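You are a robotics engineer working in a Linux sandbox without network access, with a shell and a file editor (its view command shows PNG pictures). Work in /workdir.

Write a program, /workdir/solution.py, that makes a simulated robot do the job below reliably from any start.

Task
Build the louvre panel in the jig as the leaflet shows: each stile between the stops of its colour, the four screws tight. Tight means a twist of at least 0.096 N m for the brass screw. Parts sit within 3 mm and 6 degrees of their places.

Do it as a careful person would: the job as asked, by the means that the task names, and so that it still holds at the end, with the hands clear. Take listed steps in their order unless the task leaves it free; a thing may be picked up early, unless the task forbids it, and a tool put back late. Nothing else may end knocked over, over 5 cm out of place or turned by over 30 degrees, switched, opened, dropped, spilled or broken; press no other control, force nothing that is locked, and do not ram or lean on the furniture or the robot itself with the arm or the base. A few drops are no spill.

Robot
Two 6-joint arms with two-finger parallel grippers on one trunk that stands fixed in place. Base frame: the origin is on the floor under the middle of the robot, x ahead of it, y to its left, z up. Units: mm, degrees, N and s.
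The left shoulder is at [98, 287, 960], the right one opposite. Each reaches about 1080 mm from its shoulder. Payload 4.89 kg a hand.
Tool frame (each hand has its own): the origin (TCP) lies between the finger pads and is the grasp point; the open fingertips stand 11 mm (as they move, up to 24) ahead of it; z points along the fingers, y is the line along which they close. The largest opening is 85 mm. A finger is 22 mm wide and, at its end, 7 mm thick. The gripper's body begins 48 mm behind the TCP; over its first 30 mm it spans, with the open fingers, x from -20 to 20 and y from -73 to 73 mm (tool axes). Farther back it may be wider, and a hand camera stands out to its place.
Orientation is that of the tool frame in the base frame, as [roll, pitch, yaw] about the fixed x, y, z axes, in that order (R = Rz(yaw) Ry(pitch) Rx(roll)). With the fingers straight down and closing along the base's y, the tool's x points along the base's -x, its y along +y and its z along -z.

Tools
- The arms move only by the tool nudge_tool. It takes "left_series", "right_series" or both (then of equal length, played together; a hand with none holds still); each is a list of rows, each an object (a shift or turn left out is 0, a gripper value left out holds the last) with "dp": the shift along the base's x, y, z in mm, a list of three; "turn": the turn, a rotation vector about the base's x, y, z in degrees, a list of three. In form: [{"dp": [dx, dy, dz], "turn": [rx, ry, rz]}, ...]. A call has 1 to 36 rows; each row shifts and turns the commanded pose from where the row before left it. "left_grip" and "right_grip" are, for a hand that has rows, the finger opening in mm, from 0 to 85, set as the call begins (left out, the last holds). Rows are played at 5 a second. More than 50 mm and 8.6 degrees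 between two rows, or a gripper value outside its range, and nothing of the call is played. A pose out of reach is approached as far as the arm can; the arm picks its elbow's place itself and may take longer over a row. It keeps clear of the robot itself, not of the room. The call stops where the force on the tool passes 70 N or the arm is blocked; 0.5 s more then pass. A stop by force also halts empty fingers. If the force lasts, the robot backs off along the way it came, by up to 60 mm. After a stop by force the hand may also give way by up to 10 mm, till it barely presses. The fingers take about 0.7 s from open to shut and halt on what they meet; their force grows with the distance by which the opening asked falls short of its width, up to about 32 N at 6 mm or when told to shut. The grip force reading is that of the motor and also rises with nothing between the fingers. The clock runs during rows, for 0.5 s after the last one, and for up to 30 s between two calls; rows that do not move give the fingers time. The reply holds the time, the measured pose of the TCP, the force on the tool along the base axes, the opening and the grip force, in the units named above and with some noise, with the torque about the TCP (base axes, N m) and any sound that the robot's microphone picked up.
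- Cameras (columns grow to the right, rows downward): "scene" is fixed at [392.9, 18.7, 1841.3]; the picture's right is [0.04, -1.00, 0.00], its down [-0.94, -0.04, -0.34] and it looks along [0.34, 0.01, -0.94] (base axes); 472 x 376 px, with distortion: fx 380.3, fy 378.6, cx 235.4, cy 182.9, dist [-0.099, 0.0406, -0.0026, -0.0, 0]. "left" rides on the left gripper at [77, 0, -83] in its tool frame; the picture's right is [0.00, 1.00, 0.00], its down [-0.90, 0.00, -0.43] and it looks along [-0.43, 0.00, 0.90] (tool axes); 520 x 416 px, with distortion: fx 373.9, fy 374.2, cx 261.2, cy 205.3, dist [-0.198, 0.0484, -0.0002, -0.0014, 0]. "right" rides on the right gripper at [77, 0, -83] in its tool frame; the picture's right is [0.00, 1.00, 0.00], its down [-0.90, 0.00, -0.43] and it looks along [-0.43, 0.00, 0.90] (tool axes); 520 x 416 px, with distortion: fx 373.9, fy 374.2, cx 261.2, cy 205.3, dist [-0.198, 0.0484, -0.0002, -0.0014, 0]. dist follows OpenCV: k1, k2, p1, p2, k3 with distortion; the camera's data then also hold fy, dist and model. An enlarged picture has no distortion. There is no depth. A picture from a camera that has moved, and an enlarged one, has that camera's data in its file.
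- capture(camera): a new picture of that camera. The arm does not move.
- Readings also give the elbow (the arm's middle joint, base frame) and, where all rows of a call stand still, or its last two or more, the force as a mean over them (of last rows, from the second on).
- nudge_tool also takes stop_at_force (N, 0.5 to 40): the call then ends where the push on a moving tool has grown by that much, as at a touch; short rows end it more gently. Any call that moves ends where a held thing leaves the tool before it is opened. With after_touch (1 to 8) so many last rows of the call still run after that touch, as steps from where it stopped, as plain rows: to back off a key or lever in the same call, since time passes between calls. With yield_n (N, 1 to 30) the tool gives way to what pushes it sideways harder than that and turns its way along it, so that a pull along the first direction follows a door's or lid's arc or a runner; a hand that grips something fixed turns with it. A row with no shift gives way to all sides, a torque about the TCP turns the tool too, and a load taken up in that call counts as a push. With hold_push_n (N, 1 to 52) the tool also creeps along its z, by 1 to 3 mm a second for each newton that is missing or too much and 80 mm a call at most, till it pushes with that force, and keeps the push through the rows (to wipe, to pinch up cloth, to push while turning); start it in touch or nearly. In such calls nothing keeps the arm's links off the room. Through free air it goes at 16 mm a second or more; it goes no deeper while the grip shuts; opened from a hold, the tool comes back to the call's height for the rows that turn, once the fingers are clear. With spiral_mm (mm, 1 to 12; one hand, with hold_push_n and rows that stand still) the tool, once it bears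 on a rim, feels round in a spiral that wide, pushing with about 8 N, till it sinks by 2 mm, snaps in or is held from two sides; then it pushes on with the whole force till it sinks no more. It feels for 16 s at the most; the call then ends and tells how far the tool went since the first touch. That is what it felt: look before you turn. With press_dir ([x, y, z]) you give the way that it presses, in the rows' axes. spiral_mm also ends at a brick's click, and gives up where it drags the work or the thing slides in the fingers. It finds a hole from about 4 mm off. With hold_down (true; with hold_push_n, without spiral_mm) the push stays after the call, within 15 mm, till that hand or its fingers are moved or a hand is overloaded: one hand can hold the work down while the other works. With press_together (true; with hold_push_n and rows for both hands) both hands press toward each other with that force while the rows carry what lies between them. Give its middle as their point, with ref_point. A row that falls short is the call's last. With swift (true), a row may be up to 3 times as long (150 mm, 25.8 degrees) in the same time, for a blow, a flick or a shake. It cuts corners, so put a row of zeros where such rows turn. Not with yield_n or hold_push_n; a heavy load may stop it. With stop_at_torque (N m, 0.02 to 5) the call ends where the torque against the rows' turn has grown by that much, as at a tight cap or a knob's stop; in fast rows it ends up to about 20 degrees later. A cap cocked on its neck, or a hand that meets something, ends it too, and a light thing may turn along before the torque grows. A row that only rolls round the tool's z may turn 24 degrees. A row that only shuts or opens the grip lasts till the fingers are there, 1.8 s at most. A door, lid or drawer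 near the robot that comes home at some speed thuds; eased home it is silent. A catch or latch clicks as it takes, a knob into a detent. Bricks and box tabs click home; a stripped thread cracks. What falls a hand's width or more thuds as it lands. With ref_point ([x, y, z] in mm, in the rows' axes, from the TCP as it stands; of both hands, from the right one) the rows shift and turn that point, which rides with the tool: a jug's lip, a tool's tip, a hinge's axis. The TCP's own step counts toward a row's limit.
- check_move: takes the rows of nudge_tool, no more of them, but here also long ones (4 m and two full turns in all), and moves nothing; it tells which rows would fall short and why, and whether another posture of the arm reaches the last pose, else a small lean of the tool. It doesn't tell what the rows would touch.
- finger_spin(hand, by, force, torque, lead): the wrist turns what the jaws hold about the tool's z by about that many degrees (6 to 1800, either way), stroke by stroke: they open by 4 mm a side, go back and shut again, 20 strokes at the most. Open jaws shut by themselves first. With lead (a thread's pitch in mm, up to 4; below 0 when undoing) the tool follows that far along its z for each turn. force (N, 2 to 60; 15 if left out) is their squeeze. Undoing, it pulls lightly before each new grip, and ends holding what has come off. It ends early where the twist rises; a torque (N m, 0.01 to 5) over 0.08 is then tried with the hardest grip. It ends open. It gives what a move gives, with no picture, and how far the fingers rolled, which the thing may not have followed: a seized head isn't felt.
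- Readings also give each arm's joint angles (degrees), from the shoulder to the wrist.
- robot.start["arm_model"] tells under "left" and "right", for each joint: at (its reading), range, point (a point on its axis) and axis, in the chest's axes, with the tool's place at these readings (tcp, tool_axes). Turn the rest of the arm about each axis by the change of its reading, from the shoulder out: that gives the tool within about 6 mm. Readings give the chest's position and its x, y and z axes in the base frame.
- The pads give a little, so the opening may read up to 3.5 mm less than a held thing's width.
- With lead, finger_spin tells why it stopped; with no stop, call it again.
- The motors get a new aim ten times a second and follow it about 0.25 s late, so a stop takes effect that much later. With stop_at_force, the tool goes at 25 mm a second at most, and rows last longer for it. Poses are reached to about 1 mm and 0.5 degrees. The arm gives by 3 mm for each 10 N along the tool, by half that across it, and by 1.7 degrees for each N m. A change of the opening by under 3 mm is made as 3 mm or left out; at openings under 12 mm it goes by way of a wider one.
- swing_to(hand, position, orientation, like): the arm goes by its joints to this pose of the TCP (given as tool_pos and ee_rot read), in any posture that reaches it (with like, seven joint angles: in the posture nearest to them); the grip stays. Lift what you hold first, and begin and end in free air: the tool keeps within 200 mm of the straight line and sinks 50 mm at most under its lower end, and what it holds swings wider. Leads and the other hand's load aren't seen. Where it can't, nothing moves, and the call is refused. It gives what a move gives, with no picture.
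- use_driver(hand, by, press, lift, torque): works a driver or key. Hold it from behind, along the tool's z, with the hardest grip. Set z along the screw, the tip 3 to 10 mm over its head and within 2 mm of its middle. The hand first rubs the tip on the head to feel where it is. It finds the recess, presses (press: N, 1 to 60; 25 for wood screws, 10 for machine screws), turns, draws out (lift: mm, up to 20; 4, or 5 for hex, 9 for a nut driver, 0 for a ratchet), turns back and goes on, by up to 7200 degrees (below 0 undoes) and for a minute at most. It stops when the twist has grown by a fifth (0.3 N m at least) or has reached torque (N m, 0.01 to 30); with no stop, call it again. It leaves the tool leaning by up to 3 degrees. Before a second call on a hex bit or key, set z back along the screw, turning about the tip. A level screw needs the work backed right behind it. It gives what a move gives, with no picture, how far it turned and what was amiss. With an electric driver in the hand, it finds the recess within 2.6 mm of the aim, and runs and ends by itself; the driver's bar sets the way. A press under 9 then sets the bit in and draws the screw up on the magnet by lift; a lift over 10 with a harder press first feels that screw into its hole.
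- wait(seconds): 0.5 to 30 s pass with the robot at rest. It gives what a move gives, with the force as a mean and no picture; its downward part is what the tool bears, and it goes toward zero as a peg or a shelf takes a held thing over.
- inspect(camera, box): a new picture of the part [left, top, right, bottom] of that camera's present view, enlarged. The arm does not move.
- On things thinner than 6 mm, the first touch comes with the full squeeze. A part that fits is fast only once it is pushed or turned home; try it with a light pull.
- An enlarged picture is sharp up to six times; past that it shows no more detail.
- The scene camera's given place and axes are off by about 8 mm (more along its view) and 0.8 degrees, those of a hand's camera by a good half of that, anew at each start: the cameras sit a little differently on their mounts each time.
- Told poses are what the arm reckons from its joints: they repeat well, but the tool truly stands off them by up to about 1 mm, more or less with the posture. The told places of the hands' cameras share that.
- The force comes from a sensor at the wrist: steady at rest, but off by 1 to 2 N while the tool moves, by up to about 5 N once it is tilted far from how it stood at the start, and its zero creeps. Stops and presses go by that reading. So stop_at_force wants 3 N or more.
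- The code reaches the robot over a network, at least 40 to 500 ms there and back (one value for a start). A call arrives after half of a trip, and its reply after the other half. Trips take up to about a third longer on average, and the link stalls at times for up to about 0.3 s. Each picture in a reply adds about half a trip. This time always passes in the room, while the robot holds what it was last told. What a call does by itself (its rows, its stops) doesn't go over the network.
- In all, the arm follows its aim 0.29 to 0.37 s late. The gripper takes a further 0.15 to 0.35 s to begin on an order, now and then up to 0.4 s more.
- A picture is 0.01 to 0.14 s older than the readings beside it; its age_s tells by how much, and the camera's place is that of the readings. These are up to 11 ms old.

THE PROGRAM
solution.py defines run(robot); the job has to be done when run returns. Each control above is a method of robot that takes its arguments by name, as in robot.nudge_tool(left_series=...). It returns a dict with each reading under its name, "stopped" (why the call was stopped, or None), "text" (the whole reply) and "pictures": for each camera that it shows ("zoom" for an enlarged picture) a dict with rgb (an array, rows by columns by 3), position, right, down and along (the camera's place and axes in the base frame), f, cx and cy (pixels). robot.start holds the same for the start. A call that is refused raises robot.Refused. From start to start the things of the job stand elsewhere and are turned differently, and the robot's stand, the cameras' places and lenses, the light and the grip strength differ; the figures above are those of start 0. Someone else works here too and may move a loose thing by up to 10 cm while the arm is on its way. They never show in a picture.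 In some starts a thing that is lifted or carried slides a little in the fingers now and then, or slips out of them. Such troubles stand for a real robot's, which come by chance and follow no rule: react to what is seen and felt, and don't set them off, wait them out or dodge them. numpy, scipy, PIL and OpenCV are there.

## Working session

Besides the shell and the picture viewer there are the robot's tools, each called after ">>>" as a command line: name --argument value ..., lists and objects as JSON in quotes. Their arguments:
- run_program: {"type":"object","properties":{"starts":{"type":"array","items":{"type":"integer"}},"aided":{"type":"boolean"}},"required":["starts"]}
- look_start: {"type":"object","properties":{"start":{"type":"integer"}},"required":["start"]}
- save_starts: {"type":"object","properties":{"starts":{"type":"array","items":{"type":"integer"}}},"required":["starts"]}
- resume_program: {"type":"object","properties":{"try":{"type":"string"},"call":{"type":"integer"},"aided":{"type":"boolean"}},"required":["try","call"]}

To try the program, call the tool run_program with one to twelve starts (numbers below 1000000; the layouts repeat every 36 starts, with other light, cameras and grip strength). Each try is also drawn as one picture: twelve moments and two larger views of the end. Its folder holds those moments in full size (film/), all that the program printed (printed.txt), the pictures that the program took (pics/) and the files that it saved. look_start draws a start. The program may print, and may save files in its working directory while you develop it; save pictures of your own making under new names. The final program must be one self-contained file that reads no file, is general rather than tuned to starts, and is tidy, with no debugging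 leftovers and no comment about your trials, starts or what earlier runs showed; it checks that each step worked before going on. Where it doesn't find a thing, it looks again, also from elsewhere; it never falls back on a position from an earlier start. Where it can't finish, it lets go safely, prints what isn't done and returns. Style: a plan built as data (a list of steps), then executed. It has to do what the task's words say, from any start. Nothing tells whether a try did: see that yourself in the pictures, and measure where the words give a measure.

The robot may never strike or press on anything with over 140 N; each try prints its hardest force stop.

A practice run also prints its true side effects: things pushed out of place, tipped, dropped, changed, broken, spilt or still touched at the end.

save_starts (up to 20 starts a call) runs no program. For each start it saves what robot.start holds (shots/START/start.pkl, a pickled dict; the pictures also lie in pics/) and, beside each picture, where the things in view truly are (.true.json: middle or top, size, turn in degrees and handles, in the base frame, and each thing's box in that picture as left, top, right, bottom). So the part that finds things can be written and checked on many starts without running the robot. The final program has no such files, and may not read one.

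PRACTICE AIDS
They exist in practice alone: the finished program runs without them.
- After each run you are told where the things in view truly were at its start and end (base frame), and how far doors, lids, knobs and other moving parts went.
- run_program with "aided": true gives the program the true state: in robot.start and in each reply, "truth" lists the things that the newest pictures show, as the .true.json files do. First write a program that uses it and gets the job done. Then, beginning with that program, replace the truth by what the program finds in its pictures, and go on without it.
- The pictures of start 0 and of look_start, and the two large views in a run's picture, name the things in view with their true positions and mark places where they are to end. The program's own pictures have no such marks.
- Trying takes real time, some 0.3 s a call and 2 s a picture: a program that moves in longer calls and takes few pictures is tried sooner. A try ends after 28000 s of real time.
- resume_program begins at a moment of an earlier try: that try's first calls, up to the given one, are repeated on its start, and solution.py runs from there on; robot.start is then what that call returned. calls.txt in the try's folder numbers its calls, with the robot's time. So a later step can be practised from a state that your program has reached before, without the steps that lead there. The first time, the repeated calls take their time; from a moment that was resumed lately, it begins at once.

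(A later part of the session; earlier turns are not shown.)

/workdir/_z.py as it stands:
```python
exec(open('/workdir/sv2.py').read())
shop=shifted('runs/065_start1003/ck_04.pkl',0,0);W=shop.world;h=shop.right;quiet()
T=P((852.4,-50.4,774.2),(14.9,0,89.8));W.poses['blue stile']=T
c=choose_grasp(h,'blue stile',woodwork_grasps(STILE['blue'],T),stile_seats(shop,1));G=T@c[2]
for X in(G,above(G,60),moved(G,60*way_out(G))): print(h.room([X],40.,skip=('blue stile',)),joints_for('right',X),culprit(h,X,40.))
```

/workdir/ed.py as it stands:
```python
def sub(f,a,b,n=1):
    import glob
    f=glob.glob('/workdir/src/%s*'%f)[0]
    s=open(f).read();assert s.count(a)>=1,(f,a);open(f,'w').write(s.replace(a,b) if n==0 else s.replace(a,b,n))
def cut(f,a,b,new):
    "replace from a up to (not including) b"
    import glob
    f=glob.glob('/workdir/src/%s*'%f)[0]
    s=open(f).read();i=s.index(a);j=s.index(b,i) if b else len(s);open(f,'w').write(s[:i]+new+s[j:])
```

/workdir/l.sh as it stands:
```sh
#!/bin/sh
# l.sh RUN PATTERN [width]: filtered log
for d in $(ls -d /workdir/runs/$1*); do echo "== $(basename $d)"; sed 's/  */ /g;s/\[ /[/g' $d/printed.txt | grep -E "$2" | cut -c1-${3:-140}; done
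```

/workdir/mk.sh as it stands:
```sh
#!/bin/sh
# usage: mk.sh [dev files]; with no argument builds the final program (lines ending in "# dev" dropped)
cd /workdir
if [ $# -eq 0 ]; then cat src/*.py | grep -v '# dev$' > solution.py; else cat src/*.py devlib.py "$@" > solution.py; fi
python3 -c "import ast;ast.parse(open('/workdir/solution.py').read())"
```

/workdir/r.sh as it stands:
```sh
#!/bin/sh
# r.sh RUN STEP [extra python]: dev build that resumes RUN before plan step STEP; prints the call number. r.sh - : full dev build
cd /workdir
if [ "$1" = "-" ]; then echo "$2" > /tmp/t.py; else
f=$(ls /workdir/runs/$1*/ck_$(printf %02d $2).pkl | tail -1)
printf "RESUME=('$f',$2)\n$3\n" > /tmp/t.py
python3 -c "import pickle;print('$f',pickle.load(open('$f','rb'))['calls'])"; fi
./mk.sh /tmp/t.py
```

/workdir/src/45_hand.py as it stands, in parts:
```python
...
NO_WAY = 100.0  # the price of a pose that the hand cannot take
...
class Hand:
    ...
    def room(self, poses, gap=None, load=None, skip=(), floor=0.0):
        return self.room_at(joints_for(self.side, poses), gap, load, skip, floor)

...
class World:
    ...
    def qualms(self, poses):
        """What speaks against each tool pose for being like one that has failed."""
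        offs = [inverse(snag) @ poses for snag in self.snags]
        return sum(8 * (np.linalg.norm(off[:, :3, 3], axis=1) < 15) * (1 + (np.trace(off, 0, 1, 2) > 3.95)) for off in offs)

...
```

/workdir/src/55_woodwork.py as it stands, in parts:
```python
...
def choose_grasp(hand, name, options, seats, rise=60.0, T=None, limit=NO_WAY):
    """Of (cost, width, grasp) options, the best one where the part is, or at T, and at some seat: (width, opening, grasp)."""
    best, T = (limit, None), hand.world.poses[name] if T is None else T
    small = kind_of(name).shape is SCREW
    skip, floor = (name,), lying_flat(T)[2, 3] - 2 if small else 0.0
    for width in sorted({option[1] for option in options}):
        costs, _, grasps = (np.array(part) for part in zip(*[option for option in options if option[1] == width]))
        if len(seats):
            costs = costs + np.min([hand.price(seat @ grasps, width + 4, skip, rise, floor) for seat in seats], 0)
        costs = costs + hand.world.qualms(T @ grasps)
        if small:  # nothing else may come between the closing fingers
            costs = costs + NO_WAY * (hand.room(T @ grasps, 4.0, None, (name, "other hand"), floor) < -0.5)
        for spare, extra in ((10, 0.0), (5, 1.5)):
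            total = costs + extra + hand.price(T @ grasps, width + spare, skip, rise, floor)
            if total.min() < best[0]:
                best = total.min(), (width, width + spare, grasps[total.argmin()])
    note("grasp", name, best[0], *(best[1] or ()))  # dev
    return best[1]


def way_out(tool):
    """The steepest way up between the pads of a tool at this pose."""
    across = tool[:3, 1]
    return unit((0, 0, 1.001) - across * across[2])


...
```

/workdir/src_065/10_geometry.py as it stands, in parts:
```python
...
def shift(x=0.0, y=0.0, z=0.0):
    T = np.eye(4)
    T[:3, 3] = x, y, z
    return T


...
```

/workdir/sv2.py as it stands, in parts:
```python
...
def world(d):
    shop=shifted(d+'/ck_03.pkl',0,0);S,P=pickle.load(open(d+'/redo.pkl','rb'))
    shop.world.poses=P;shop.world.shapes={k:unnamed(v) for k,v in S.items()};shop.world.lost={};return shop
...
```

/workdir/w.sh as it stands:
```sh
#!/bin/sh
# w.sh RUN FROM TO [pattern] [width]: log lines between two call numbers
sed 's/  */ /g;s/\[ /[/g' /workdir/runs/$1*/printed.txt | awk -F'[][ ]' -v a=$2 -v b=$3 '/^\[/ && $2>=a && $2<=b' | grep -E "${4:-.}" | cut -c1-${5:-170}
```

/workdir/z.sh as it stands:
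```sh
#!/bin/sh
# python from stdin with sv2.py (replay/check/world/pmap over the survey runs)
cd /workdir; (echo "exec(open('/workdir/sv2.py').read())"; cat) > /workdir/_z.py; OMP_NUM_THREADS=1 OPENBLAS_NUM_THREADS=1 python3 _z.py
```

```bash
cd /workdir && python3 - <<'E'
from ed import *
sub('55','''        costs = costs + hand.world.qualms(T @ grasps)
''','''        hovers = np.array([shift(*rise * way_out(tool)) @ tool for tool in T @ grasps])
        costs = costs + hand.world.qualms(T @ grasps) + NO_WAY * (hand.room(hovers, width + 5, None, (name, "other hand"), floor) < -0.5)
''')
E
python3 _z.py; (cat sim_w.py; echo "NAMES=SLATS+WOODWORK"; echo "report(pmap(sim,[(d,int(d[-2:])*100+k) for d in surveys() for k in range(2)]))") | timeout 550 ./z.sh | tail -12 | cut -c1-220; ./w.sh 065_start1001 438 450 'refit|found slat 6|TROUBLE' 170;  ./w.sh 065_start1009 432 444 'refit|found slat 6|TROUBLE' 170; ./w.sh 065_start1009 630 650 'refit|grasp|gripped|TROUBLE' 170; ./w.sh 065_start1009 695 712 'refit|grasp|gripped|TROUBLE' 170; ./w.sh 065_start1007 680 730 'refit|grasp|gripped|TROUBLE' 170
```

```text
[10.06] [[  8.59  70.62  30.51  90.23  64.03 -80.55]] (4.799999237060547, 'blue stile', 'hand')
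[70.06] [[  8.59  68.29  26.38  83.77  64.03 -80.55]] (34.312442779541016, 'blue stile', 'hand')
[68.05] [[  8.44  73.98  15.11  78.12  64.06 -80.71]] (36.8482551574707, 'blue stile', 'hand')
71 71
[440 907] refit blue stile 0.93 0.88 <[869.1 -50.4 770.3] r[-0. -0. 90.]> [0.08 0.15 0.32 0.03 -0. -0.05]
[440 907] refit red stile 0.85 0.72 <[688.1 -50.1 770.7] r[0. 0. -90.]> [-0.13 0.08 0.74 0. -0. 0.03]
[445 918] refit slat 6 0.41 0.17 <[604.8 290. 767.1] r[10.9 -0. 90. ]> [-0.9 7.9 0.09 -0.01 2.79 -0.11]
[446 918] TROUBLE slide in slat 6 the slat 6 is not where it was None None
[434 908] refit blue stile 0.94 0.90 <[919.3 -100.8 769.6] r[-0. -0. 90.]> [-0.02 0.18 -0.4 0.02 -0.01 0.02]
[434 908] refit red stile 0.92 0.82 <[738.1 -100.5 770. ] r[0. 0. -89.9]> [-0.01 0.03 0.01 0.01 -0. 0.07]
[439 919] refit slat 6 0.41 0.29 <[660.2 131.2 766.4] r[7.4 0. 90. ]> [5.24 -5.76 -0.66 -0.03 -0.02 -0.15]
[440 919] TROUBLE slide in slat 6 the slat 6 is not where it was None None
[630 1293] refit screw block 1.00 1.00 <[1024.7 184.8 740. ] r[-0. 0. 103.7]> [0.29 0.04 0. -0. -0. -0.01]
[636 1305] grasp screw 3 100.00
[636 1305] grasp screw 3 11
[636 1305] grasp screw 3 12.14 9.00 19.00 <[-17.5 -2.3 38.9] r[-173.4 -40.8 -4.9]>
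[640 1321] refit screw 3 0.51 0.51 <[949.1 79.3 743.2] r[2.4 83. 180. ]> [-0.02 -0.96 0. 0.25 0. 2. ]
[643 1326] gripped 19.10 [-0.5 -1. 0.7] [-0.02 0.03 4.81 -0.02 -0.07 -0.11]
[646 1330] TROUBLE stand screw 3 in its hole the fingers did not close on the screw 3 None None
[699 1436] grasp screw 4 100.00
[699 1436] grasp screw 4 11
[699 1436] grasp screw 4 13.45 9.00 19.00 <[-17.5 -2.3 38.9] r[-173.4 -40.8 -4.9]>
[703 1450] refit screw 4 0.47 0.47 <[949.3 79.3 743.3] r[2.6 83. 180. ]> [0.02 -0.7 -0. 0.16 0. 1.34]
[708 1458] gripped 19.10 [-0.3 -1.4 0.7] [-0.49 0.61 4.45 -0.31 -0.23 0.27]
[711 1462] TROUBLE stand screw 4 in its hole the fingers did not close on the screw 4 None None
[683 1186] grasp screw 4 100.00
[683 1186] grasp screw 4 11
[683 1186] grasp screw 4 3.80 18.00 28.00 <[-23. -0. 2.8] r[-54.9 71.7 -51.6]>
[687 1198] refit screw 4 0.94 0.94 <[954.6 305.7 743.3] r[6.5 83. 30. ]> [0.25 0.6 0.06 0.04 0.02 -0.4 ]
[693 1206] gripped 0.00 [-0.76 -1.22 4.28] [0.61 -1.55 4.02 0.3 0.06 -0.11]
[696 1210] TROUBLE stand screw 4 in its hole the fingers did not close on the screw 4 None None
[717 1245] grasp screw 4 18
[717 1245] grasp screw 4 11
[717 1245] grasp screw 4 6.80 18.00 28.00 <[-24.1 -3.5 -10.3] r[-72.7 74.4 -70.2]>
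[721 1260] refit screw 4 0.98 0.94 <[960.3 300.4 743.4] r[5.9 83. 30. ]> [1.51 0.7 0.2 -0.01 -0.01 0.13]
[725 1267] gripped 0.00 [0.31 -0.14 2.58] [0.36 -0.49 1.36 -0.12 -0.03 -0.13]
[728 1270] TROUBLE stand screw 4 in its hole the fingers did not close on the screw 4 None None
```

```bash
cd /workdir && ./r.sh - "TRIES=8" && cp -r src src_066
```

```text
(no output)
```

>>> run_program --starts '[1004,1011,1012,1013,1014,1015,1016,1017,1018,1019,1020,1021]' --aided false

```text
start 1004: the program ran to its end; ended at 1822 s after 895 calls; force stops 0; side effects: none; picture: runs/066_start1004/film.png
truly, at the start (base frame, mm): red-tipped stile middle [806.0, -167.0, 758.0], turned -2.0 degrees; louvre rail middle [833.0, -435.0, 758.0], turned -90.0 degrees; cover bead middle [839.0, -30.0, 756.0], turned -2.0 degrees; blue-tipped stile middle [774.0, -226.0, 758.0], turned 2.0 degrees; louvre rail middle [715.0, -570.0, 758.0], turned 173.0 degrees; cover bead middle [834.0, -362.0, 754.0], turned -3.0 degrees; louvre slat middle [707.0, 443.0, 767.0], turned 0.0 degrees; louvre slat middle [712.0, 412.0, 767.0], turned 0.0 degrees; louvre slat middle [717.0, 380.0, 767.0], turned 0.0 degrees; louvre slat middle [722.0, 349.0, 767.0], turned 0.0 degrees; louvre slat middle [727.0, 317.0, 767.0], turned 0.0 degrees; louvre slat middle [732.0, 285.0, 767.0], turned 0.0 degrees; brass screw middle [1062.0, 370.0, 743.0], turned -13.0 degrees; brass screw middle [1017.0, 296.0, 756.0], turned -129.0 degrees; brass screw middle [986.0, 258.0, 756.0], turned -129.0 degrees; brass screw middle [875.0, 264.0, 743.0], turned 124.0 degrees
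truly, at the end (base frame, mm): red-tipped stile middle [688.0, 50.0, 770.0], turned -90.0 degrees; louvre rail middle [778.0, -70.0, 770.0], turned -90.0 degrees; cover bead middle [867.0, 50.0, 792.0], turned 90.0 degrees; blue-tipped stile middle [868.0, 50.0, 770.0], turned -90.0 degrees; cover bead middle [689.0, 50.0, 792.0], turned -90.0 degrees; louvre slat middle [778.0, -30.0, 771.0], turned -90.0 degrees; louvre slat middle [778.0, 34.0, 771.0], turned -90.0 degrees; louvre slat middle [778.0, 2.0, 771.0], turned -90.0 degrees; cross screwdriver middle [701.0, 534.0, 841.0], turned 8.0 degrees; electric cross screwdriver middle [787.0, 545.0, 899.0], turned 9.0 degrees; way bar (green end pushed in: it drives in; red: o middle [786.0, 541.0, 848.0], slid to 5.0 (shut -5.0, open 5.0); tool block middle [742.0, 540.0, 775.0], turned 8.0 degrees; electric cross screwdriver shaft middle [784.0, 546.0, 795.0], turned to -7802.4 degrees (shut 0.0, open 360.0)
truly, parts that move: way bar (green end pushed in: it drives in; red: o slides from -5 (shut) to 5 (open) mm: 5 at the start, 5 to 5 on the way, 5 at the end; electric cross screwdriver shaft turns from 0 (shut) to 360 (open) degrees: -0 at the start, -7802.4 to -0 on the way, -7802.4 at the end

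start 1011: the program ran to its end; ended at 1727 s after 870 calls; force stops 0; side effects: none; picture: runs/066_start1011/film.png
truly, at the start (base frame, mm): red-tipped stile middle [783.0, -215.0, 758.0], turned 0.0 degrees; louvre rail middle [753.0, -475.0, 758.0], turned -90.0 degrees; cover bead middle [783.0, -342.0, 754.0], turned 0.0 degrees; blue-tipped stile middle [783.0, -277.0, 758.0], turned 0.0 degrees; louvre rail middle [786.0, -620.0, 758.0], turned -143.0 degrees; cover bead middle [757.0, -392.0, 754.0], turned -178.0 degrees; louvre slat middle [738.0, 380.0, 767.0], turned 0.0 degrees; louvre slat middle [738.0, 348.0, 767.0], turned 0.0 degrees; louvre slat middle [738.0, 316.0, 767.0], turned 0.0 degrees; louvre slat middle [738.0, 284.0, 767.0], turned 0.0 degrees; louvre slat middle [738.0, 252.0, 767.0], turned 0.0 degrees; louvre slat middle [738.0, 220.0, 767.0], turned 0.0 degrees; brass screw middle [867.0, 453.0, 743.0], turned -177.0 degrees; brass screw middle [873.0, 325.0, 756.0], turned -90.0 degrees; brass screw middle [873.0, 275.0, 756.0], turned -90.0 degrees; brass screw middle [873.0, 225.0, 756.0], turned -90.0 degrees
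truly, at the end (base frame, mm): red-tipped stile middle [688.0, 0.0, 770.0], turned -90.0 degrees; louvre rail middle [779.0, 120.0, 770.0], turned -90.0 degrees; cover bead middle [867.0, -1.0, 792.0], turned 90.0 degrees; blue-tipped stile middle [868.0, 0.0, 770.0], turned -90.0 degrees; louvre rail middle [778.0, -120.0, 770.0], turned 90.0 degrees; cover bead middle [688.0, 0.0, 792.0], turned -90.0 degrees; louvre slat middle [778.0, 16.0, 771.0], turned -90.0 degrees; louvre slat middle [778.0, -48.0, 771.0], turned -90.0 degrees; louvre slat middle [778.0, 48.0, 771.0], turned -90.0 degrees; louvre slat middle [778.0, 80.0, 771.0], turned -90.0 degrees; louvre slat middle [778.0, -16.0, 771.0], turned -90.0 degrees; louvre slat middle [778.0, -80.0, 771.0], turned -90.0 degrees; brass screw middle [683.0, -70.0, 788.0], turned 99.0 degrees; cross screwdriver middle [712.0, 490.0, 841.0], turned 0.0 degrees; electric cross screwdriver middle [797.0, 489.0, 899.0], turned 0.0 degrees; way bar (green end pushed in: it drives in; red: o middle [797.0, 484.0, 848.0], slid to 5.0 (shut -5.0, open 5.0)
truly, parts that move: way bar (green end pushed in: it drives in; red: o slides from -5 (shut) to 5 (open) mm: 5 at the start, 5 to 5 on the way, 5 at the end; electric cross screwdriver shaft turns from 0 (shut) to 360 (open) degrees: -0 at the start, -7742.8 to -0 on the way, -7742.8 at the end

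start 1012: the program ran to its end; ended at 1596 s after 838 calls; force stops 0; side effects: none; picture: runs/066_start1012/film.png
truly, at the start (base frame, mm): red-tipped stile middle [767.0, -274.0, 758.0], turned 3.0 degrees; louvre rail middle [703.0, -529.0, 758.0], turned -91.0 degrees; cover bead middle [784.0, -383.0, 754.0], turned -2.0 degrees; blue-tipped stile middle [783.0, -327.0, 758.0], turned 0.0 degrees; louvre rail middle [758.0, -657.0, 758.0], turned 15.0 degrees; cover bead middle [751.0, -449.0, 754.0], turned 169.0 degrees; louvre slat middle [747.0, 322.0, 767.0], turned 0.0 degrees; louvre slat middle [742.0, 290.0, 767.0], turned 0.0 degrees; louvre slat middle [737.0, 259.0, 767.0], turned 0.0 degrees; louvre slat middle [732.0, 227.0, 767.0], turned 0.0 degrees; louvre slat middle [727.0, 195.0, 767.0], turned 0.0 degrees; louvre slat middle [722.0, 164.0, 767.0], turned 0.0 degrees; brass screw middle [873.0, 306.0, 756.0], turned -94.0 degrees; brass screw middle [870.0, 256.0, 756.0], turned -94.0 degrees; brass screw middle [867.0, 206.0, 756.0], turned -94.0 degrees; brass screw middle [863.0, 156.0, 756.0], turned -94.0 degrees
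truly, at the end (base frame, mm): red-tipped stile middle [688.0, -50.0, 770.0], turned -90.0 degrees; louvre rail middle [778.0, 70.0, 770.0], turned -90.0 degrees; cover bead middle [689.0, -51.0, 792.0], turned -90.0 degrees; blue-tipped stile middle [868.0, -50.0, 770.0], turned -90.0 degrees; louvre rail middle [777.0, -170.0, 770.0], turned -90.0 degrees; cover bead middle [867.0, -50.0, 792.0], turned 90.0 degrees; louvre slat middle [778.0, -34.0, 771.0], turned -90.0 degrees; louvre slat middle [778.0, -98.0, 771.0], turned -90.0 degrees; louvre slat middle [778.0, -66.0, 771.0], turned -90.0 degrees; louvre slat middle [778.0, 30.0, 771.0], turned -90.0 degrees; louvre slat middle [778.0, -2.0, 771.0], turned -90.0 degrees; louvre slat middle [778.0, -130.0, 771.0], turned -90.0 degrees; brass screw middle [683.0, -120.0, 788.0], turned 140.0 degrees; brass screw middle [873.0, 20.0, 788.0], turned 171.0 degrees; cross screwdriver middle [796.0, 426.0, 841.0], turned 23.0 degrees; electric cross screwdriver middle [872.0, 456.0, 899.0], turned 23.0 degrees
truly, parts that move: way bar (green end pushed in: it drives in; red: o slides from -5 (shut) to 5 (open) mm: 5 at the start, 5 to 5 on the way, 5 at the end; electric cross screwdriver shaft turns from 0 (shut) to 360 (open) degrees: -1951.1 at the start, -7753.2 to -1951.1 on the way, -7753.2 at the end

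start 1013: the program ran to its end; ended at 2158 s after 1175 calls; force stops 0; side effects: none; picture: runs/066_start1013/film.png
truly, at the start (base frame, mm): red-tipped stile middle [838.0, -255.0, 758.0], turned -178.0 degrees; louvre rail middle [774.0, -544.0, 758.0], turned -91.0 degrees; cover bead middle [793.0, -395.0, 754.0], turned -6.0 degrees; blue-tipped stile middle [804.0, -332.0, 758.0], turned 1.0 degrees; louvre rail middle [853.0, -617.0, 758.0], turned -71.0 degrees; cover bead middle [787.0, -457.0, 754.0], turned -6.0 degrees; louvre slat middle [721.0, 340.0, 767.0], turned 0.0 degrees; louvre slat middle [726.0, 308.0, 767.0], turned 0.0 degrees; louvre slat middle [731.0, 276.0, 767.0], turned 0.0 degrees; louvre slat middle [736.0, 245.0, 767.0], turned 0.0 degrees; louvre slat middle [740.0, 213.0, 767.0], turned 0.0 degrees; louvre slat middle [745.0, 181.0, 767.0], turned 0.0 degrees; brass screw middle [849.0, 382.0, 743.0], turned -114.0 degrees; brass screw middle [888.0, 298.0, 743.0], turned 78.0 degrees; brass screw middle [951.0, 222.0, 756.0], turned -104.0 degrees; brass screw middle [939.0, 173.0, 756.0], turned -104.0 degrees
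truly, at the end (base frame, mm): red-tipped stile middle [688.0, -50.0, 770.0], turned -90.0 degrees; louvre rail middle [778.0, 69.0, 770.0], turned 90.0 degrees; cover bead middle [688.0, -51.0, 792.0], turned -90.0 degrees; blue-tipped stile middle [868.0, -51.0, 770.0], turned -90.0 degrees; louvre rail middle [778.0, -171.0, 770.0], turned -90.0 degrees; cover bead middle [868.0, -51.0, 792.0], turned 90.0 degrees; louvre slat middle [778.0, -66.0, 771.0], turned -90.0 degrees; louvre slat middle [778.0, 30.0, 771.0], turned -90.0 degrees; louvre slat middle [778.0, -98.0, 771.0], turned -90.0 degrees; louvre slat middle [778.0, -2.0, 771.0], turned -90.0 degrees; louvre slat middle [778.0, -34.0, 771.0], turned -90.0 degrees; louvre slat middle [778.0, -130.0, 771.0], turned -90.0 degrees; brass screw middle [683.0, -120.0, 788.0], turned -13.0 degrees; brass screw middle [873.0, 19.0, 788.0], turned 69.0 degrees; cross screwdriver middle [710.0, 464.0, 841.0], turned 4.0 degrees; electric cross screwdriver middle [793.0, 467.0, 899.0], turned 6.0 degrees
truly, parts that move: way bar (green end pushed in: it drives in; red: o slides from -5 (shut) to 5 (open) mm: 5 at the start, 5 to 5 on the way, 5 at the end; electric cross screwdriver shaft turns from 0 (shut) to 360 (open) degrees: -0 at the start, -7769.9 to -0 on the way, -7769.9 at the end

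start 1014: the program ran to its end; ended at 1915 s after 947 calls; force stops 0; side effects: none; picture: runs/066_start1014/film.png
truly, at the start (base frame, mm): red-tipped stile middle [792.0, -161.0, 758.0], turned 6.0 degrees; louvre rail middle [854.0, -422.0, 758.0], turned -99.0 degrees; cover bead middle [772.0, -289.0, 754.0], turned 0.0 degrees; blue-tipped stile middle [767.0, -233.0, 758.0], turned 2.0 degrees; louvre rail middle [735.0, -530.0, 758.0], turned 86.0 degrees; cover bead middle [772.0, -351.0, 754.0], turned 0.0 degrees; louvre slat middle [734.0, 440.0, 767.0], turned 0.0 degrees; louvre slat middle [732.0, 408.0, 767.0], turned 0.0 degrees; louvre slat middle [730.0, 376.0, 767.0], turned 0.0 degrees; louvre slat middle [728.0, 344.0, 767.0], turned 0.0 degrees; louvre slat middle [727.0, 312.0, 767.0], turned 0.0 degrees; louvre slat middle [725.0, 280.0, 767.0], turned 0.0 degrees; brass screw middle [972.0, 417.0, 756.0], turned -110.0 degrees; brass screw middle [955.0, 370.0, 756.0], turned -110.0 degrees; brass screw middle [937.0, 324.0, 756.0], turned -110.0 degrees; brass screw middle [920.0, 277.0, 756.0], turned -110.0 degrees
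truly, at the end (base frame, mm): red-tipped stile middle [688.0, 50.0, 770.0], turned -90.0 degrees; louvre rail middle [778.0, 170.0, 770.0], turned 90.0 degrees; cover bead middle [688.0, 50.0, 792.0], turned -90.0 degrees; blue-tipped stile middle [868.0, 50.0, 770.0], turned -90.0 degrees; louvre rail middle [778.0, -70.0, 770.0], turned -90.0 degrees; cover bead middle [867.0, 50.0, 792.0], turned 90.0 degrees; louvre slat middle [778.0, 2.0, 771.0], turned -90.0 degrees; louvre slat middle [778.0, 98.0, 771.0], turned -90.0 degrees; louvre slat middle [778.0, 34.0, 771.0], turned -90.0 degrees; louvre slat middle [778.0, 130.0, 771.0], turned -90.0 degrees; louvre slat middle [778.0, 66.0, 771.0], turned -90.0 degrees; louvre slat middle [778.0, -30.0, 771.0], turned -90.0 degrees; brass screw middle [873.0, -20.0, 788.0], turned -180.0 degrees; slat comb middle [729.0, 359.0, 751.0], turned -93.0 degrees; cross screwdriver middle [825.0, 535.0, 841.0], turned 21.0 degrees; bead rest middle [772.0, -323.0, 745.0], turned -90.0 degrees
truly, parts that move: way bar (green end pushed in: it drives in; red: o slides from -5 (shut) to 5 (open) mm: 5 at the start, 5 to 5 on the way, 5 at the end; electric cross screwdriver shaft turns from 0 (shut) to 360 (open) degrees: -0 at the start, -7912.2 to -0 on the way, -7912.2 at the end

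start 1015: the program ran to its end; ended at 2115 s after 969 calls; force stops 0; side effects: none; picture: runs/066_start1015/film.png
truly, at the start (base frame, mm): red-tipped stile middle [805.0, -266.0, 758.0], turned -7.0 degrees; louvre rail middle [707.0, -520.0, 758.0], turned 89.0 degrees; cover bead middle [792.0, -389.0, 754.0], turned 2.0 degrees; blue-tipped stile middle [758.0, -332.0, 758.0], turned 0.0 degrees; louvre rail middle [784.0, -618.0, 758.0], turned -52.0 degrees; cover bead middle [795.0, -451.0, 754.0], turned 2.0 degrees; louvre slat middle [707.0, 316.0, 767.0], turned -135.0 degrees; louvre slat middle [708.0, 284.0, 767.0], turned -135.0 degrees; louvre slat middle [708.0, 252.0, 767.0], turned -135.0 degrees; louvre slat middle [708.0, 220.0, 767.0], turned -135.0 degrees; louvre slat middle [709.0, 188.0, 767.0], turned -135.0 degrees; louvre slat middle [709.0, 156.0, 767.0], turned -135.0 degrees; brass screw middle [974.0, 316.0, 743.0], turned 82.0 degrees; brass screw middle [885.0, 271.0, 756.0], turned -102.0 degrees; brass screw middle [875.0, 222.0, 756.0], turned -102.0 degrees; brass screw middle [864.0, 173.0, 756.0], turned -102.0 degrees
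truly, at the end (base frame, mm): red-tipped stile middle [688.0, -50.0, 770.0], turned -90.0 degrees; louvre rail middle [778.0, -170.0, 770.0], turned 90.0 degrees; cover bead middle [689.0, -50.0, 792.0], turned -90.0 degrees; blue-tipped stile middle [868.0, -51.0, 770.0], turned -90.0 degrees; louvre rail middle [779.0, 69.0, 770.0], turned -90.0 degrees; cover bead middle [867.0, -51.0, 792.0], turned 90.0 degrees; louvre slat middle [778.0, -98.0, 771.0], turned -90.0 degrees; louvre slat middle [778.0, -66.0, 771.0], turned -90.0 degrees; louvre slat middle [778.0, 30.0, 771.0], turned -90.0 degrees; louvre slat middle [778.0, -2.0, 771.0], turned -90.0 degrees; louvre slat middle [778.0, -130.0, 771.0], turned -90.0 degrees; louvre slat middle [778.0, -34.0, 771.0], turned -90.0 degrees; brass screw middle [683.0, -120.0, 788.0], turned 117.0 degrees; brass screw middle [873.0, 19.0, 788.0], turned -166.0 degrees; cross screwdriver middle [708.0, 432.0, 841.0], turned 26.0 degrees; electric cross screwdriver middle [782.0, 466.0, 899.0], turned 26.0 degrees
truly, parts that move: way bar (green end pushed in: it drives in; red: o slides from -5 (shut) to 5 (open) mm: 5 at the start, 5 to 5 on the way, 5 at the end; electric cross screwdriver shaft turns from 0 (shut) to 360 (open) degrees: -0 at the start, -7801.9 to -0 on the way, -7801.9 at the end

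start 1016: the program ran to its end; ended at 1932 s after 1059 calls; force stops 0; side effects: none; picture: runs/066_start1016/film.png
truly, at the start (base frame, mm): red-tipped stile middle [760.0, -248.0, 758.0], turned 1.0 degrees; louvre rail middle [722.0, -536.0, 758.0], turned -95.0 degrees; cover bead middle [771.0, -390.0, 754.0], turned 0.0 degrees; blue-tipped stile middle [808.0, -322.0, 758.0], turned -4.0 degrees; louvre rail middle [778.0, -674.0, 758.0], turned -8.0 degrees; cover bead middle [870.0, -469.0, 754.0], turned -176.0 degrees; louvre slat middle [741.0, 331.0, 767.0], turned 45.0 degrees; louvre slat middle [744.0, 299.0, 767.0], turned 45.0 degrees; louvre slat middle [747.0, 267.0, 767.0], turned 45.0 degrees; louvre slat middle [750.0, 235.0, 767.0], turned 45.0 degrees; louvre slat middle [753.0, 203.0, 767.0], turned 45.0 degrees; louvre slat middle [756.0, 172.0, 767.0], turned 45.0 degrees; brass screw middle [883.0, 330.0, 756.0], turned -89.0 degrees; brass screw middle [884.0, 280.0, 756.0], turned -89.0 degrees; brass screw middle [885.0, 230.0, 756.0], turned -89.0 degrees; brass screw middle [876.0, 140.0, 743.0], turned -3.0 degrees
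truly, at the end (base frame, mm): red-tipped stile middle [688.0, -50.0, 770.0], turned -90.0 degrees; louvre rail middle [778.0, 70.0, 770.0], turned 90.0 degrees; cover bead middle [689.0, -49.0, 792.0], turned -90.0 degrees; blue-tipped stile middle [868.0, -50.0, 770.0], turned -90.0 degrees; louvre rail middle [778.0, -170.0, 770.0], turned -90.0 degrees; cover bead middle [868.0, -50.0, 792.0], turned 90.0 degrees; louvre slat middle [778.0, -34.0, 771.0], turned -90.0 degrees; louvre slat middle [778.0, -2.0, 771.0], turned -90.0 degrees; louvre slat middle [778.0, -98.0, 771.0], turned -90.0 degrees; louvre slat middle [778.0, 30.0, 771.0], turned -90.0 degrees; louvre slat middle [778.0, -130.0, 771.0], turned -90.0 degrees; louvre slat middle [778.0, -66.0, 771.0], turned -90.0 degrees; brass screw middle [683.0, -120.0, 788.0], turned -175.0 degrees; brass screw middle [873.0, 20.0, 788.0], turned 116.0 degrees; cross screwdriver middle [828.0, 477.0, 841.0], turned -11.0 degrees; bead rest middle [771.0, -424.0, 745.0], turned -90.0 degrees
truly, parts that move: way bar (green end pushed in: it drives in; red: o slides from -5 (shut) to 5 (open) mm: 5 at the start, 5 to 5 on the way, 5 at the end; electric cross screwdriver shaft turns from 0 (shut) to 360 (open) degrees: -7741.5 at the start, -7741.5 to -7741.5 on the way, -7741.5 at the end

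start 1017: the program ran to its end; ended at 1548 s after 884 calls; force stops 0; side effects: none; picture: runs/066_start1017/film.png
truly, at the start (base frame, mm): red-tipped stile middle [869.0, -316.0, 758.0], turned 5.0 degrees; louvre rail middle [769.0, -580.0, 758.0], turned -91.0 degrees; cover bead middle [784.0, -451.0, 754.0], turned -3.0 degrees; blue-tipped stile middle [798.0, -385.0, 758.0], turned -3.0 degrees; louvre rail middle [791.0, -655.0, 758.0], turned -71.0 degrees; cover bead middle [781.0, -513.0, 754.0], turned -3.0 degrees; louvre slat middle [709.0, 273.0, 767.0], turned 0.0 degrees; louvre slat middle [711.0, 241.0, 767.0], turned 0.0 degrees; louvre slat middle [712.0, 209.0, 767.0], turned 0.0 degrees; louvre slat middle [714.0, 177.0, 767.0], turned 0.0 degrees; louvre slat middle [716.0, 145.0, 767.0], turned 0.0 degrees; louvre slat middle [717.0, 113.0, 767.0], turned 0.0 degrees; brass screw middle [873.0, 280.0, 756.0], turned -93.0 degrees; brass screw middle [870.0, 230.0, 756.0], turned -93.0 degrees; brass screw middle [867.0, 180.0, 756.0], turned -93.0 degrees; brass screw middle [872.0, 92.0, 743.0], turned 11.0 degrees
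truly, at the end (base frame, mm): red-tipped stile middle [688.0, -100.0, 770.0], turned -90.0 degrees; louvre rail middle [778.0, 20.0, 770.0], turned 90.0 degrees; cover bead middle [868.0, -100.0, 792.0], turned 90.0 degrees; blue-tipped stile middle [868.0, -100.0, 770.0], turned -90.0 degrees; louvre rail middle [778.0, -220.0, 770.0], turned -90.0 degrees; cover bead middle [689.0, -100.0, 792.0], turned -90.0 degrees; louvre slat middle [778.0, -52.0, 771.0], turned -90.0 degrees; louvre slat middle [778.0, -84.0, 771.0], turned -90.0 degrees; louvre slat middle [778.0, -20.0, 771.0], turned -90.0 degrees; louvre slat middle [778.0, -148.0, 771.0], turned -90.0 degrees; louvre slat middle [778.0, -180.0, 771.0], turned -90.0 degrees; louvre slat middle [778.0, -116.0, 771.0], turned -90.0 degrees; brass screw middle [683.0, -170.0, 788.0], turned 95.0 degrees; brass screw middle [873.0, -30.0, 788.0], turned -162.0 degrees; brass screw middle [683.0, -30.0, 788.0], turned 62.0 degrees; cross screwdriver middle [802.0, 395.0, 841.0], turned 15.0 degrees
truly, parts that move: way bar (green end pushed in: it drives in; red: o slides from -5 (shut) to 5 (open) mm: 5 at the start, 5 to 5 on the way, 5 at the end; electric cross screwdriver shaft turns from 0 (shut) to 360 (open) degrees: -7830.4 at the start, -7830.4 to -7830.4 on the way, -7830.4 at the end

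start 1018: the program ran to its end; ended at 1640 s after 883 calls; force stops 0; side effects: none; picture: runs/066_start1018/film.png
truly, at the start (base frame, mm): red-tipped stile middle [815.0, -259.0, 758.0], turned -1.0 degrees; louvre rail middle [810.0, -541.0, 758.0], turned -93.0 degrees; cover bead middle [818.0, -396.0, 754.0], turned -2.0 degrees; blue-tipped stile middle [789.0, -325.0, 758.0], turned 0.0 degrees; louvre rail middle [705.0, -672.0, 758.0], turned 19.0 degrees; cover bead middle [815.0, -458.0, 754.0], turned -2.0 degrees; louvre slat middle [727.0, 371.0, 767.0], turned 180.0 degrees; louvre slat middle [728.0, 339.0, 767.0], turned 90.0 degrees; louvre slat middle [730.0, 307.0, 767.0], turned 120.0 degrees; louvre slat middle [732.0, 275.0, 767.0], turned 90.0 degrees; louvre slat middle [734.0, 243.0, 767.0], turned 120.0 degrees; louvre slat middle [736.0, 211.0, 767.0], turned 90.0 degrees; brass screw middle [889.0, 363.0, 756.0], turned -90.0 degrees; brass screw middle [889.0, 313.0, 756.0], turned -90.0 degrees; brass screw middle [889.0, 263.0, 756.0], turned -90.0 degrees; cross screwdriver middle [788.0, 462.0, 841.0], turned 14.0 degrees
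truly, at the end (base frame, mm): red-tipped stile middle [688.0, -50.0, 770.0], turned -90.0 degrees; louvre rail middle [778.0, -170.0, 770.0], turned 90.0 degrees; cover bead middle [689.0, -51.0, 792.0], turned -90.0 degrees; blue-tipped stile middle [868.0, -50.0, 770.0], turned -90.0 degrees; louvre rail middle [779.0, 70.0, 770.0], turned -90.0 degrees; cover bead middle [868.0, -50.0, 792.0], turned 90.0 degrees; louvre slat middle [778.0, -98.0, 771.0], turned -90.0 degrees; louvre slat middle [778.0, -130.0, 771.0], turned -90.0 degrees; louvre slat middle [778.0, -34.0, 771.0], turned -90.0 degrees; louvre slat middle [778.0, -66.0, 771.0], turned -90.0 degrees; louvre slat middle [778.0, 30.0, 771.0], turned -90.0 degrees; louvre slat middle [778.0, -2.0, 771.0], turned -90.0 degrees; brass screw middle [683.0, -120.0, 788.0], turned 169.0 degrees; brass screw middle [873.0, 20.0, 788.0], turned 141.0 degrees; cross screwdriver middle [788.0, 462.0, 841.0], turned 14.0 degrees; electric cross screwdriver middle [868.0, 480.0, 899.0], turned 14.0 degrees
truly, parts that move: way bar (green end pushed in: it drives in; red: o slides from -5 (shut) to 5 (open) mm: 5 at the start, 5 to 5 on the way, 5 at the end; electric cross screwdriver shaft turns from 0 (shut) to 360 (open) degrees: -7651.9 at the start, -7651.9 to -7651.9 on the way, -7651.9 at the end

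start 1019: the program ran to its end; ended at 1709 s after 847 calls; force stops 0; side effects: none; picture: runs/066_start1019/film.png
truly, at the start (base frame, mm): red-tipped stile middle [787.0, -261.0, 758.0], turned 6.0 degrees; louvre rail middle [776.0, -532.0, 758.0], turned -91.0 degrees; cover bead middle [803.0, -400.0, 754.0], turned -7.0 degrees; blue-tipped stile middle [783.0, -327.0, 758.0], turned 0.0 degrees; louvre rail middle [874.0, -615.0, 758.0], turned -69.0 degrees; cover bead middle [782.0, -467.0, 754.0], turned 0.0 degrees; louvre slat middle [735.0, 377.0, 767.0], turned 120.0 degrees; louvre slat middle [738.0, 345.0, 767.0], turned 90.0 degrees; louvre slat middle [741.0, 313.0, 767.0], turned 27.0 degrees; louvre slat middle [744.0, 281.0, 767.0], turned 90.0 degrees; louvre slat middle [746.0, 249.0, 767.0], turned 90.0 degrees; louvre slat middle [749.0, 217.0, 767.0], turned 14.0 degrees; brass screw middle [883.0, 371.0, 743.0], turned 176.0 degrees; brass screw middle [910.0, 269.0, 756.0], turned -89.0 degrees; brass screw middle [911.0, 219.0, 756.0], turned -89.0 degrees; brass screw middle [912.0, 169.0, 756.0], turned -89.0 degrees
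truly, at the end (base frame, mm): red-tipped stile middle [688.0, -50.0, 770.0], turned -90.0 degrees; louvre rail middle [778.0, 70.0, 770.0], turned -90.0 degrees; cover bead middle [689.0, -50.0, 792.0], turned -90.0 degrees; blue-tipped stile middle [868.0, -50.0, 770.0], turned -90.0 degrees; louvre rail middle [778.0, -170.0, 770.0], turned -90.0 degrees; cover bead middle [867.0, -49.0, 792.0], turned 90.0 degrees; louvre slat middle [778.0, -98.0, 771.0], turned -90.0 degrees; louvre slat middle [778.0, -34.0, 771.0], turned -90.0 degrees; louvre slat middle [778.0, -2.0, 771.0], turned -90.0 degrees; louvre slat middle [778.0, -66.0, 771.0], turned -90.0 degrees; louvre slat middle [778.0, 30.0, 771.0], turned -90.0 degrees; louvre slat middle [778.0, -130.0, 771.0], turned -90.0 degrees; brass screw middle [683.0, -120.0, 788.0], turned -169.0 degrees; brass screw middle [873.0, 20.0, 788.0], turned -156.0 degrees; cross screwdriver middle [709.0, 468.0, 841.0], turned 6.0 degrees; electric cross screwdriver middle [793.0, 476.0, 899.0], turned 6.0 degrees
truly, parts that move: way bar (green end pushed in: it drives in; red: o slides from -5 (shut) to 5 (open) mm: 5 at the start, 5 to 5 on the way, 5 at the end; electric cross screwdriver shaft turns from 0 (shut) to 360 (open) degrees: -1976.8 at the start, -7831.3 to -1976.8 on the way, -7831.3 at the end

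start 1020: the program ran to its end; ended at 1646 s after 859 calls; force stops 0; side effects: none; picture: runs/066_start1020/film.png
truly, at the start (base frame, mm): red-tipped stile middle [783.0, -265.0, 758.0], turned 0.0 degrees; louvre rail middle [753.0, -525.0, 758.0], turned -90.0 degrees; cover bead middle [783.0, -392.0, 754.0], turned 0.0 degrees; blue-tipped stile middle [783.0, -327.0, 758.0], turned 0.0 degrees; louvre rail middle [784.0, -677.0, 758.0], turned 146.0 degrees; cover bead middle [783.0, -454.0, 754.0], turned 0.0 degrees; louvre slat middle [738.0, 330.0, 767.0], turned 0.0 degrees; louvre slat middle [738.0, 298.0, 767.0], turned 0.0 degrees; louvre slat middle [738.0, 266.0, 767.0], turned 0.0 degrees; louvre slat middle [738.0, 234.0, 767.0], turned 0.0 degrees; louvre slat middle [738.0, 202.0, 767.0], turned 0.0 degrees; louvre slat middle [738.0, 170.0, 767.0], turned 0.0 degrees; brass screw middle [873.0, 325.0, 756.0], turned -90.0 degrees; brass screw middle [873.0, 275.0, 756.0], turned -90.0 degrees; brass screw middle [873.0, 225.0, 756.0], turned -90.0 degrees; brass screw middle [873.0, 175.0, 756.0], turned -90.0 degrees
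truly, at the end (base frame, mm): red-tipped stile middle [688.0, -50.0, 770.0], turned -90.0 degrees; louvre rail middle [778.0, 70.0, 770.0], turned -90.0 degrees; cover bead middle [688.0, -50.0, 792.0], turned -90.0 degrees; blue-tipped stile middle [868.0, -51.0, 770.0], turned -90.0 degrees; louvre rail middle [778.0, -170.0, 770.0], turned 90.0 degrees; cover bead middle [867.0, -50.0, 792.0], turned 90.0 degrees; louvre slat middle [778.0, -66.0, 771.0], turned -90.0 degrees; louvre slat middle [778.0, -98.0, 771.0], turned -90.0 degrees; louvre slat middle [778.0, -2.0, 771.0], turned -90.0 degrees; louvre slat middle [778.0, 30.0, 771.0], turned -90.0 degrees; louvre slat middle [778.0, -130.0, 771.0], turned -90.0 degrees; louvre slat middle [778.0, -34.0, 771.0], turned -90.0 degrees; brass screw middle [683.0, -120.0, 788.0], turned -170.0 degrees; brass screw middle [873.0, 19.0, 788.0], turned -170.0 degrees; cross screwdriver middle [712.0, 440.0, 841.0], turned 0.0 degrees; electric cross screwdriver middle [798.0, 437.0, 899.0], turned 0.0 degrees
truly, parts that move: way bar (green end pushed in: it drives in; red: o slides from -5 (shut) to 5 (open) mm: 5 at the start, 5 to 5 on the way, 5 at the end; electric cross screwdriver shaft turns from 0 (shut) to 360 (open) degrees: -1950.3 at the start, -7795.6 to -1950.3 on the way, -7795.6 at the end

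start 1021: the program ran to its end; ended at 1660 s after 953 calls; force stops 0; side effects: none; picture: runs/066_start1021/film.png
truly, at the start (base frame, mm): red-tipped stile middle [819.0, -215.0, 758.0], turned -7.0 degrees; louvre rail middle [813.0, -477.0, 758.0], turned -103.0 degrees; cover bead middle [840.0, -345.0, 752.0], turned -6.0 degrees; blue-tipped stile middle [783.0, -277.0, 758.0], turned 0.0 degrees; louvre rail middle [779.0, -628.0, 758.0], turned -41.0 degrees; cover bead middle [783.0, -404.0, 754.0], turned 0.0 degrees; louvre slat middle [726.0, 366.0, 767.0], turned 90.0 degrees; louvre slat middle [723.0, 334.0, 767.0], turned 90.0 degrees; louvre slat middle [721.0, 303.0, 767.0], turned 90.0 degrees; louvre slat middle [719.0, 271.0, 767.0], turned 90.0 degrees; louvre slat middle [716.0, 239.0, 767.0], turned 90.0 degrees; louvre slat middle [714.0, 207.0, 767.0], turned 90.0 degrees; brass screw middle [887.0, 368.0, 756.0], turned -80.0 degrees; brass screw middle [896.0, 319.0, 756.0], turned -80.0 degrees; brass screw middle [905.0, 270.0, 756.0], turned -80.0 degrees; brass screw middle [914.0, 220.0, 756.0], turned -80.0 degrees
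truly, at the end (base frame, mm): red-tipped stile middle [688.0, 0.0, 770.0], turned -90.0 degrees; louvre rail middle [778.0, -120.0, 770.0], turned 90.0 degrees; cover bead middle [689.0, 0.0, 792.0], turned -90.0 degrees; blue-tipped stile middle [868.0, 0.0, 770.0], turned -90.0 degrees; louvre rail middle [778.0, 120.0, 770.0], turned -90.0 degrees; cover bead middle [868.0, -1.0, 792.0], turned 90.0 degrees; louvre slat middle [778.0, -48.0, 771.0], turned 90.0 degrees; louvre slat middle [778.0, -80.0, 771.0], turned -90.0 degrees; louvre slat middle [778.0, 48.0, 771.0], turned -90.0 degrees; louvre slat middle [778.0, 80.0, 771.0], turned -90.0 degrees; louvre slat middle [778.0, 16.0, 771.0], turned -90.0 degrees; louvre slat middle [778.0, -16.0, 771.0], turned -90.0 degrees; brass screw middle [683.0, -70.0, 788.0], turned 151.0 degrees; brass screw middle [873.0, -70.0, 788.0], turned -164.0 degrees; cross screwdriver middle [722.0, 510.0, 841.0], turned -24.0 degrees; electric cross screwdriver middle [796.0, 474.0, 899.0], turned -25.0 degrees
truly, parts that move: way bar (green end pushed in: it drives in; red: o slides from -5 (shut) to 5 (open) mm: 5 at the start, 5 to 5 on the way, 5 at the end; electric cross screwdriver shaft turns from 0 (shut) to 360 (open) degrees: -1942.5 at the start, -7702.1 to -1942.5 on the way, -7702.1 at the end
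```

```bash
cd /workdir && ./l.sh 066 'ALL DONE|TROUBLE|FAILED|Error|HUNT|LEANT|SWEEP|PROPPED|TURN|PUSH|straightened' 150 | head -150
```

```text
== 066_start1004
[696 1418] PROPPED 2 7.12 1.82 9.92 2.23 <[1061.3 369.9 745.3] r[-3.4 75.3 -132. ]>
[895 1822] ALL DONE
== 066_start1011
[870 1727] ALL DONE
== 066_start1012
[838 1596] ALL DONE
== 066_start1013
[201 358] TROUBLE fit the right rail the rail 2 does not show where it was None None
[301 542] TROUBLE slide in slat 2 the slat 2 has slipped out of the left hand None None
[326 583] HUNT slat 2 [729.74 243.88 770. ] <[730.2 244.4 768.4] r[0. 0.1 8.5]>
[661 1206] TROUBLE lay the near bead the bead 2 is not quite in its place None None
[750 1350] TROUBLE stand screw 2 in its hole the screw 2 has slipped out of the left hand None None
[880 1601] TROUBLE stand screw 3 in its hole the screw 3 has slipped out of the left hand None None
[948 1730] straightened 5.00 <[730.1 -14.5 813.6] r[-180. 0. -90.1]> [2. -0.6 -1.2] [-21.84 0.38 1.43 0.2 -0.2 -0.02]
[966 1762] PROPPED 3 16.49 2.76 16.49 2.76 <[782.3 127.7 743.1] r[-5.3 83. -0. ]>
[1175 2158] ALL DONE
== 066_start1014
[505 1043] TROUBLE slide in slat 6 the slat 6 is not where it was None None
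[534 1099] TROUBLE slide in slat 6 the slat 6 has slipped out of the left hand None None
[548 1124] TROUBLE slide in slat 6 the slat is not home None None
[573 1170] HUNT slat 6 [717.6 279.01 770. ] <[717.6 279.8 767.5] r[1. -0. 177.]>
[947 1915] ALL DONE
== 066_start1015
[116 243] TROUBLE lay the blue stile the blue stile has slipped out of the right hand None None
[137 282] HUNT blue stile [756.76 -333.88 770. ] <[756.9 -334. 758.3] r[0. -0.1 -180. ]>
[584 1284] TROUBLE lay the near bead the bead 2 has slipped out of the right hand None None
[605 1322] HUNT bead 2 [744.97 -166.3 770. ] <[752.2 -215.1 782.6] r[12.2 15.3 -53. ]>
[748 1616] TROUBLE stand screw 4 in its hole the screw 4 has slipped out of the left hand None None
[772 1679] PROPPED 3 6.53 1.49 17.55 2.87 <[830.7 386. 744.1] r[6.7 80.1 98.7]>
[969 2114] ALL DONE
== 066_start1016
[204 372] TROUBLE slide in slat 1 the slat 1 has slipped out of the left hand None None
[229 415] HUNT slat 1 [750.45 191.27 770. ] <[748.9 232.1 775.9] r[179.7 7.1 -176. ]>
[237 429] TROUBLE slide in slat 1 the slat 1 does not show where it was None None
[262 471] HUNT slat 1 [722. 229.17 770. ] <[720.3 224.2 773.6] r[-19.2 -7.3 4. ]>
[266 479] TROUBLE slide in slat 1 the slat 1 is not where it was None None
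[291 521] HUNT slat 1 [720.17 224.4 770. ] <[720.4 224.4 772.5] r[161.8 -7.1 3.9]>
[350 629] TROUBLE slide in slat 2 the slat 2 is not where it was None None
[471 856] TROUBLE slide in slat 4 the slat 4 does not show where it was None None
[495 895] TROUBLE slide in slat 4 the slat 4 does not show where it was None None
[520 938] HUNT slat 4 [756.83 118.66 770. ] <[756.7 117.9 779.8] r[175.8 -0.5 -8.7]>
[641 1166] HUNT slat 6 [776.55 141.5 770. ] <[773.5 149.2 777.6] r[176.9 -0.5 -9.2]>
[791 1460] straightened 5.00 <[825.8 -14.5 813.6] r[-180. 0. -90.]> [-2. -0.8 -1. ] [21.43 0.55 0.63 -0.2 0. -0.07]
[1059 1932] ALL DONE
== 066_start1017
[141 236] TROUBLE fit the left rail the rail 1 does not show where it was None None
[162 265] HUNT rail 1 [768.23 -578.51 770. ] <[692.4 -591.4 759. ] r[0.1 -0.1 -180. ]>
[884 1548] ALL DONE
== 066_start1018
[172 316] TROUBLE fit the right rail the fingers did not close on the rail 2 None None
[883 1640] ALL DONE
== 066_start1019
[847 1708] ALL DONE
== 066_start1020
[107 198] TROUBLE lay the blue stile the blue stile does not show where it was None None
[217 406] TROUBLE slide in slat 1 the slat 1 does not show where it was None None
[859 1645] ALL DONE
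== 066_start1021
[425 766] TROUBLE slide in slat 5 the slat 5 has slipped out of the left hand None None
[450 808] HUNT slat 5 [773.58 149.51 770. ] <[783.9 250.1 765.7] r[-88. -14.6 166.3]>
[631 1117] TROUBLE lay the near bead the bead 2 has slipped out of the right hand None None
[652 1148] HUNT bead 2 [699.01 -13.93 770. ] <[718.7 -45.9 791.5] r[0. -0.1 -77.1]>
[953 1660] ALL DONE
```

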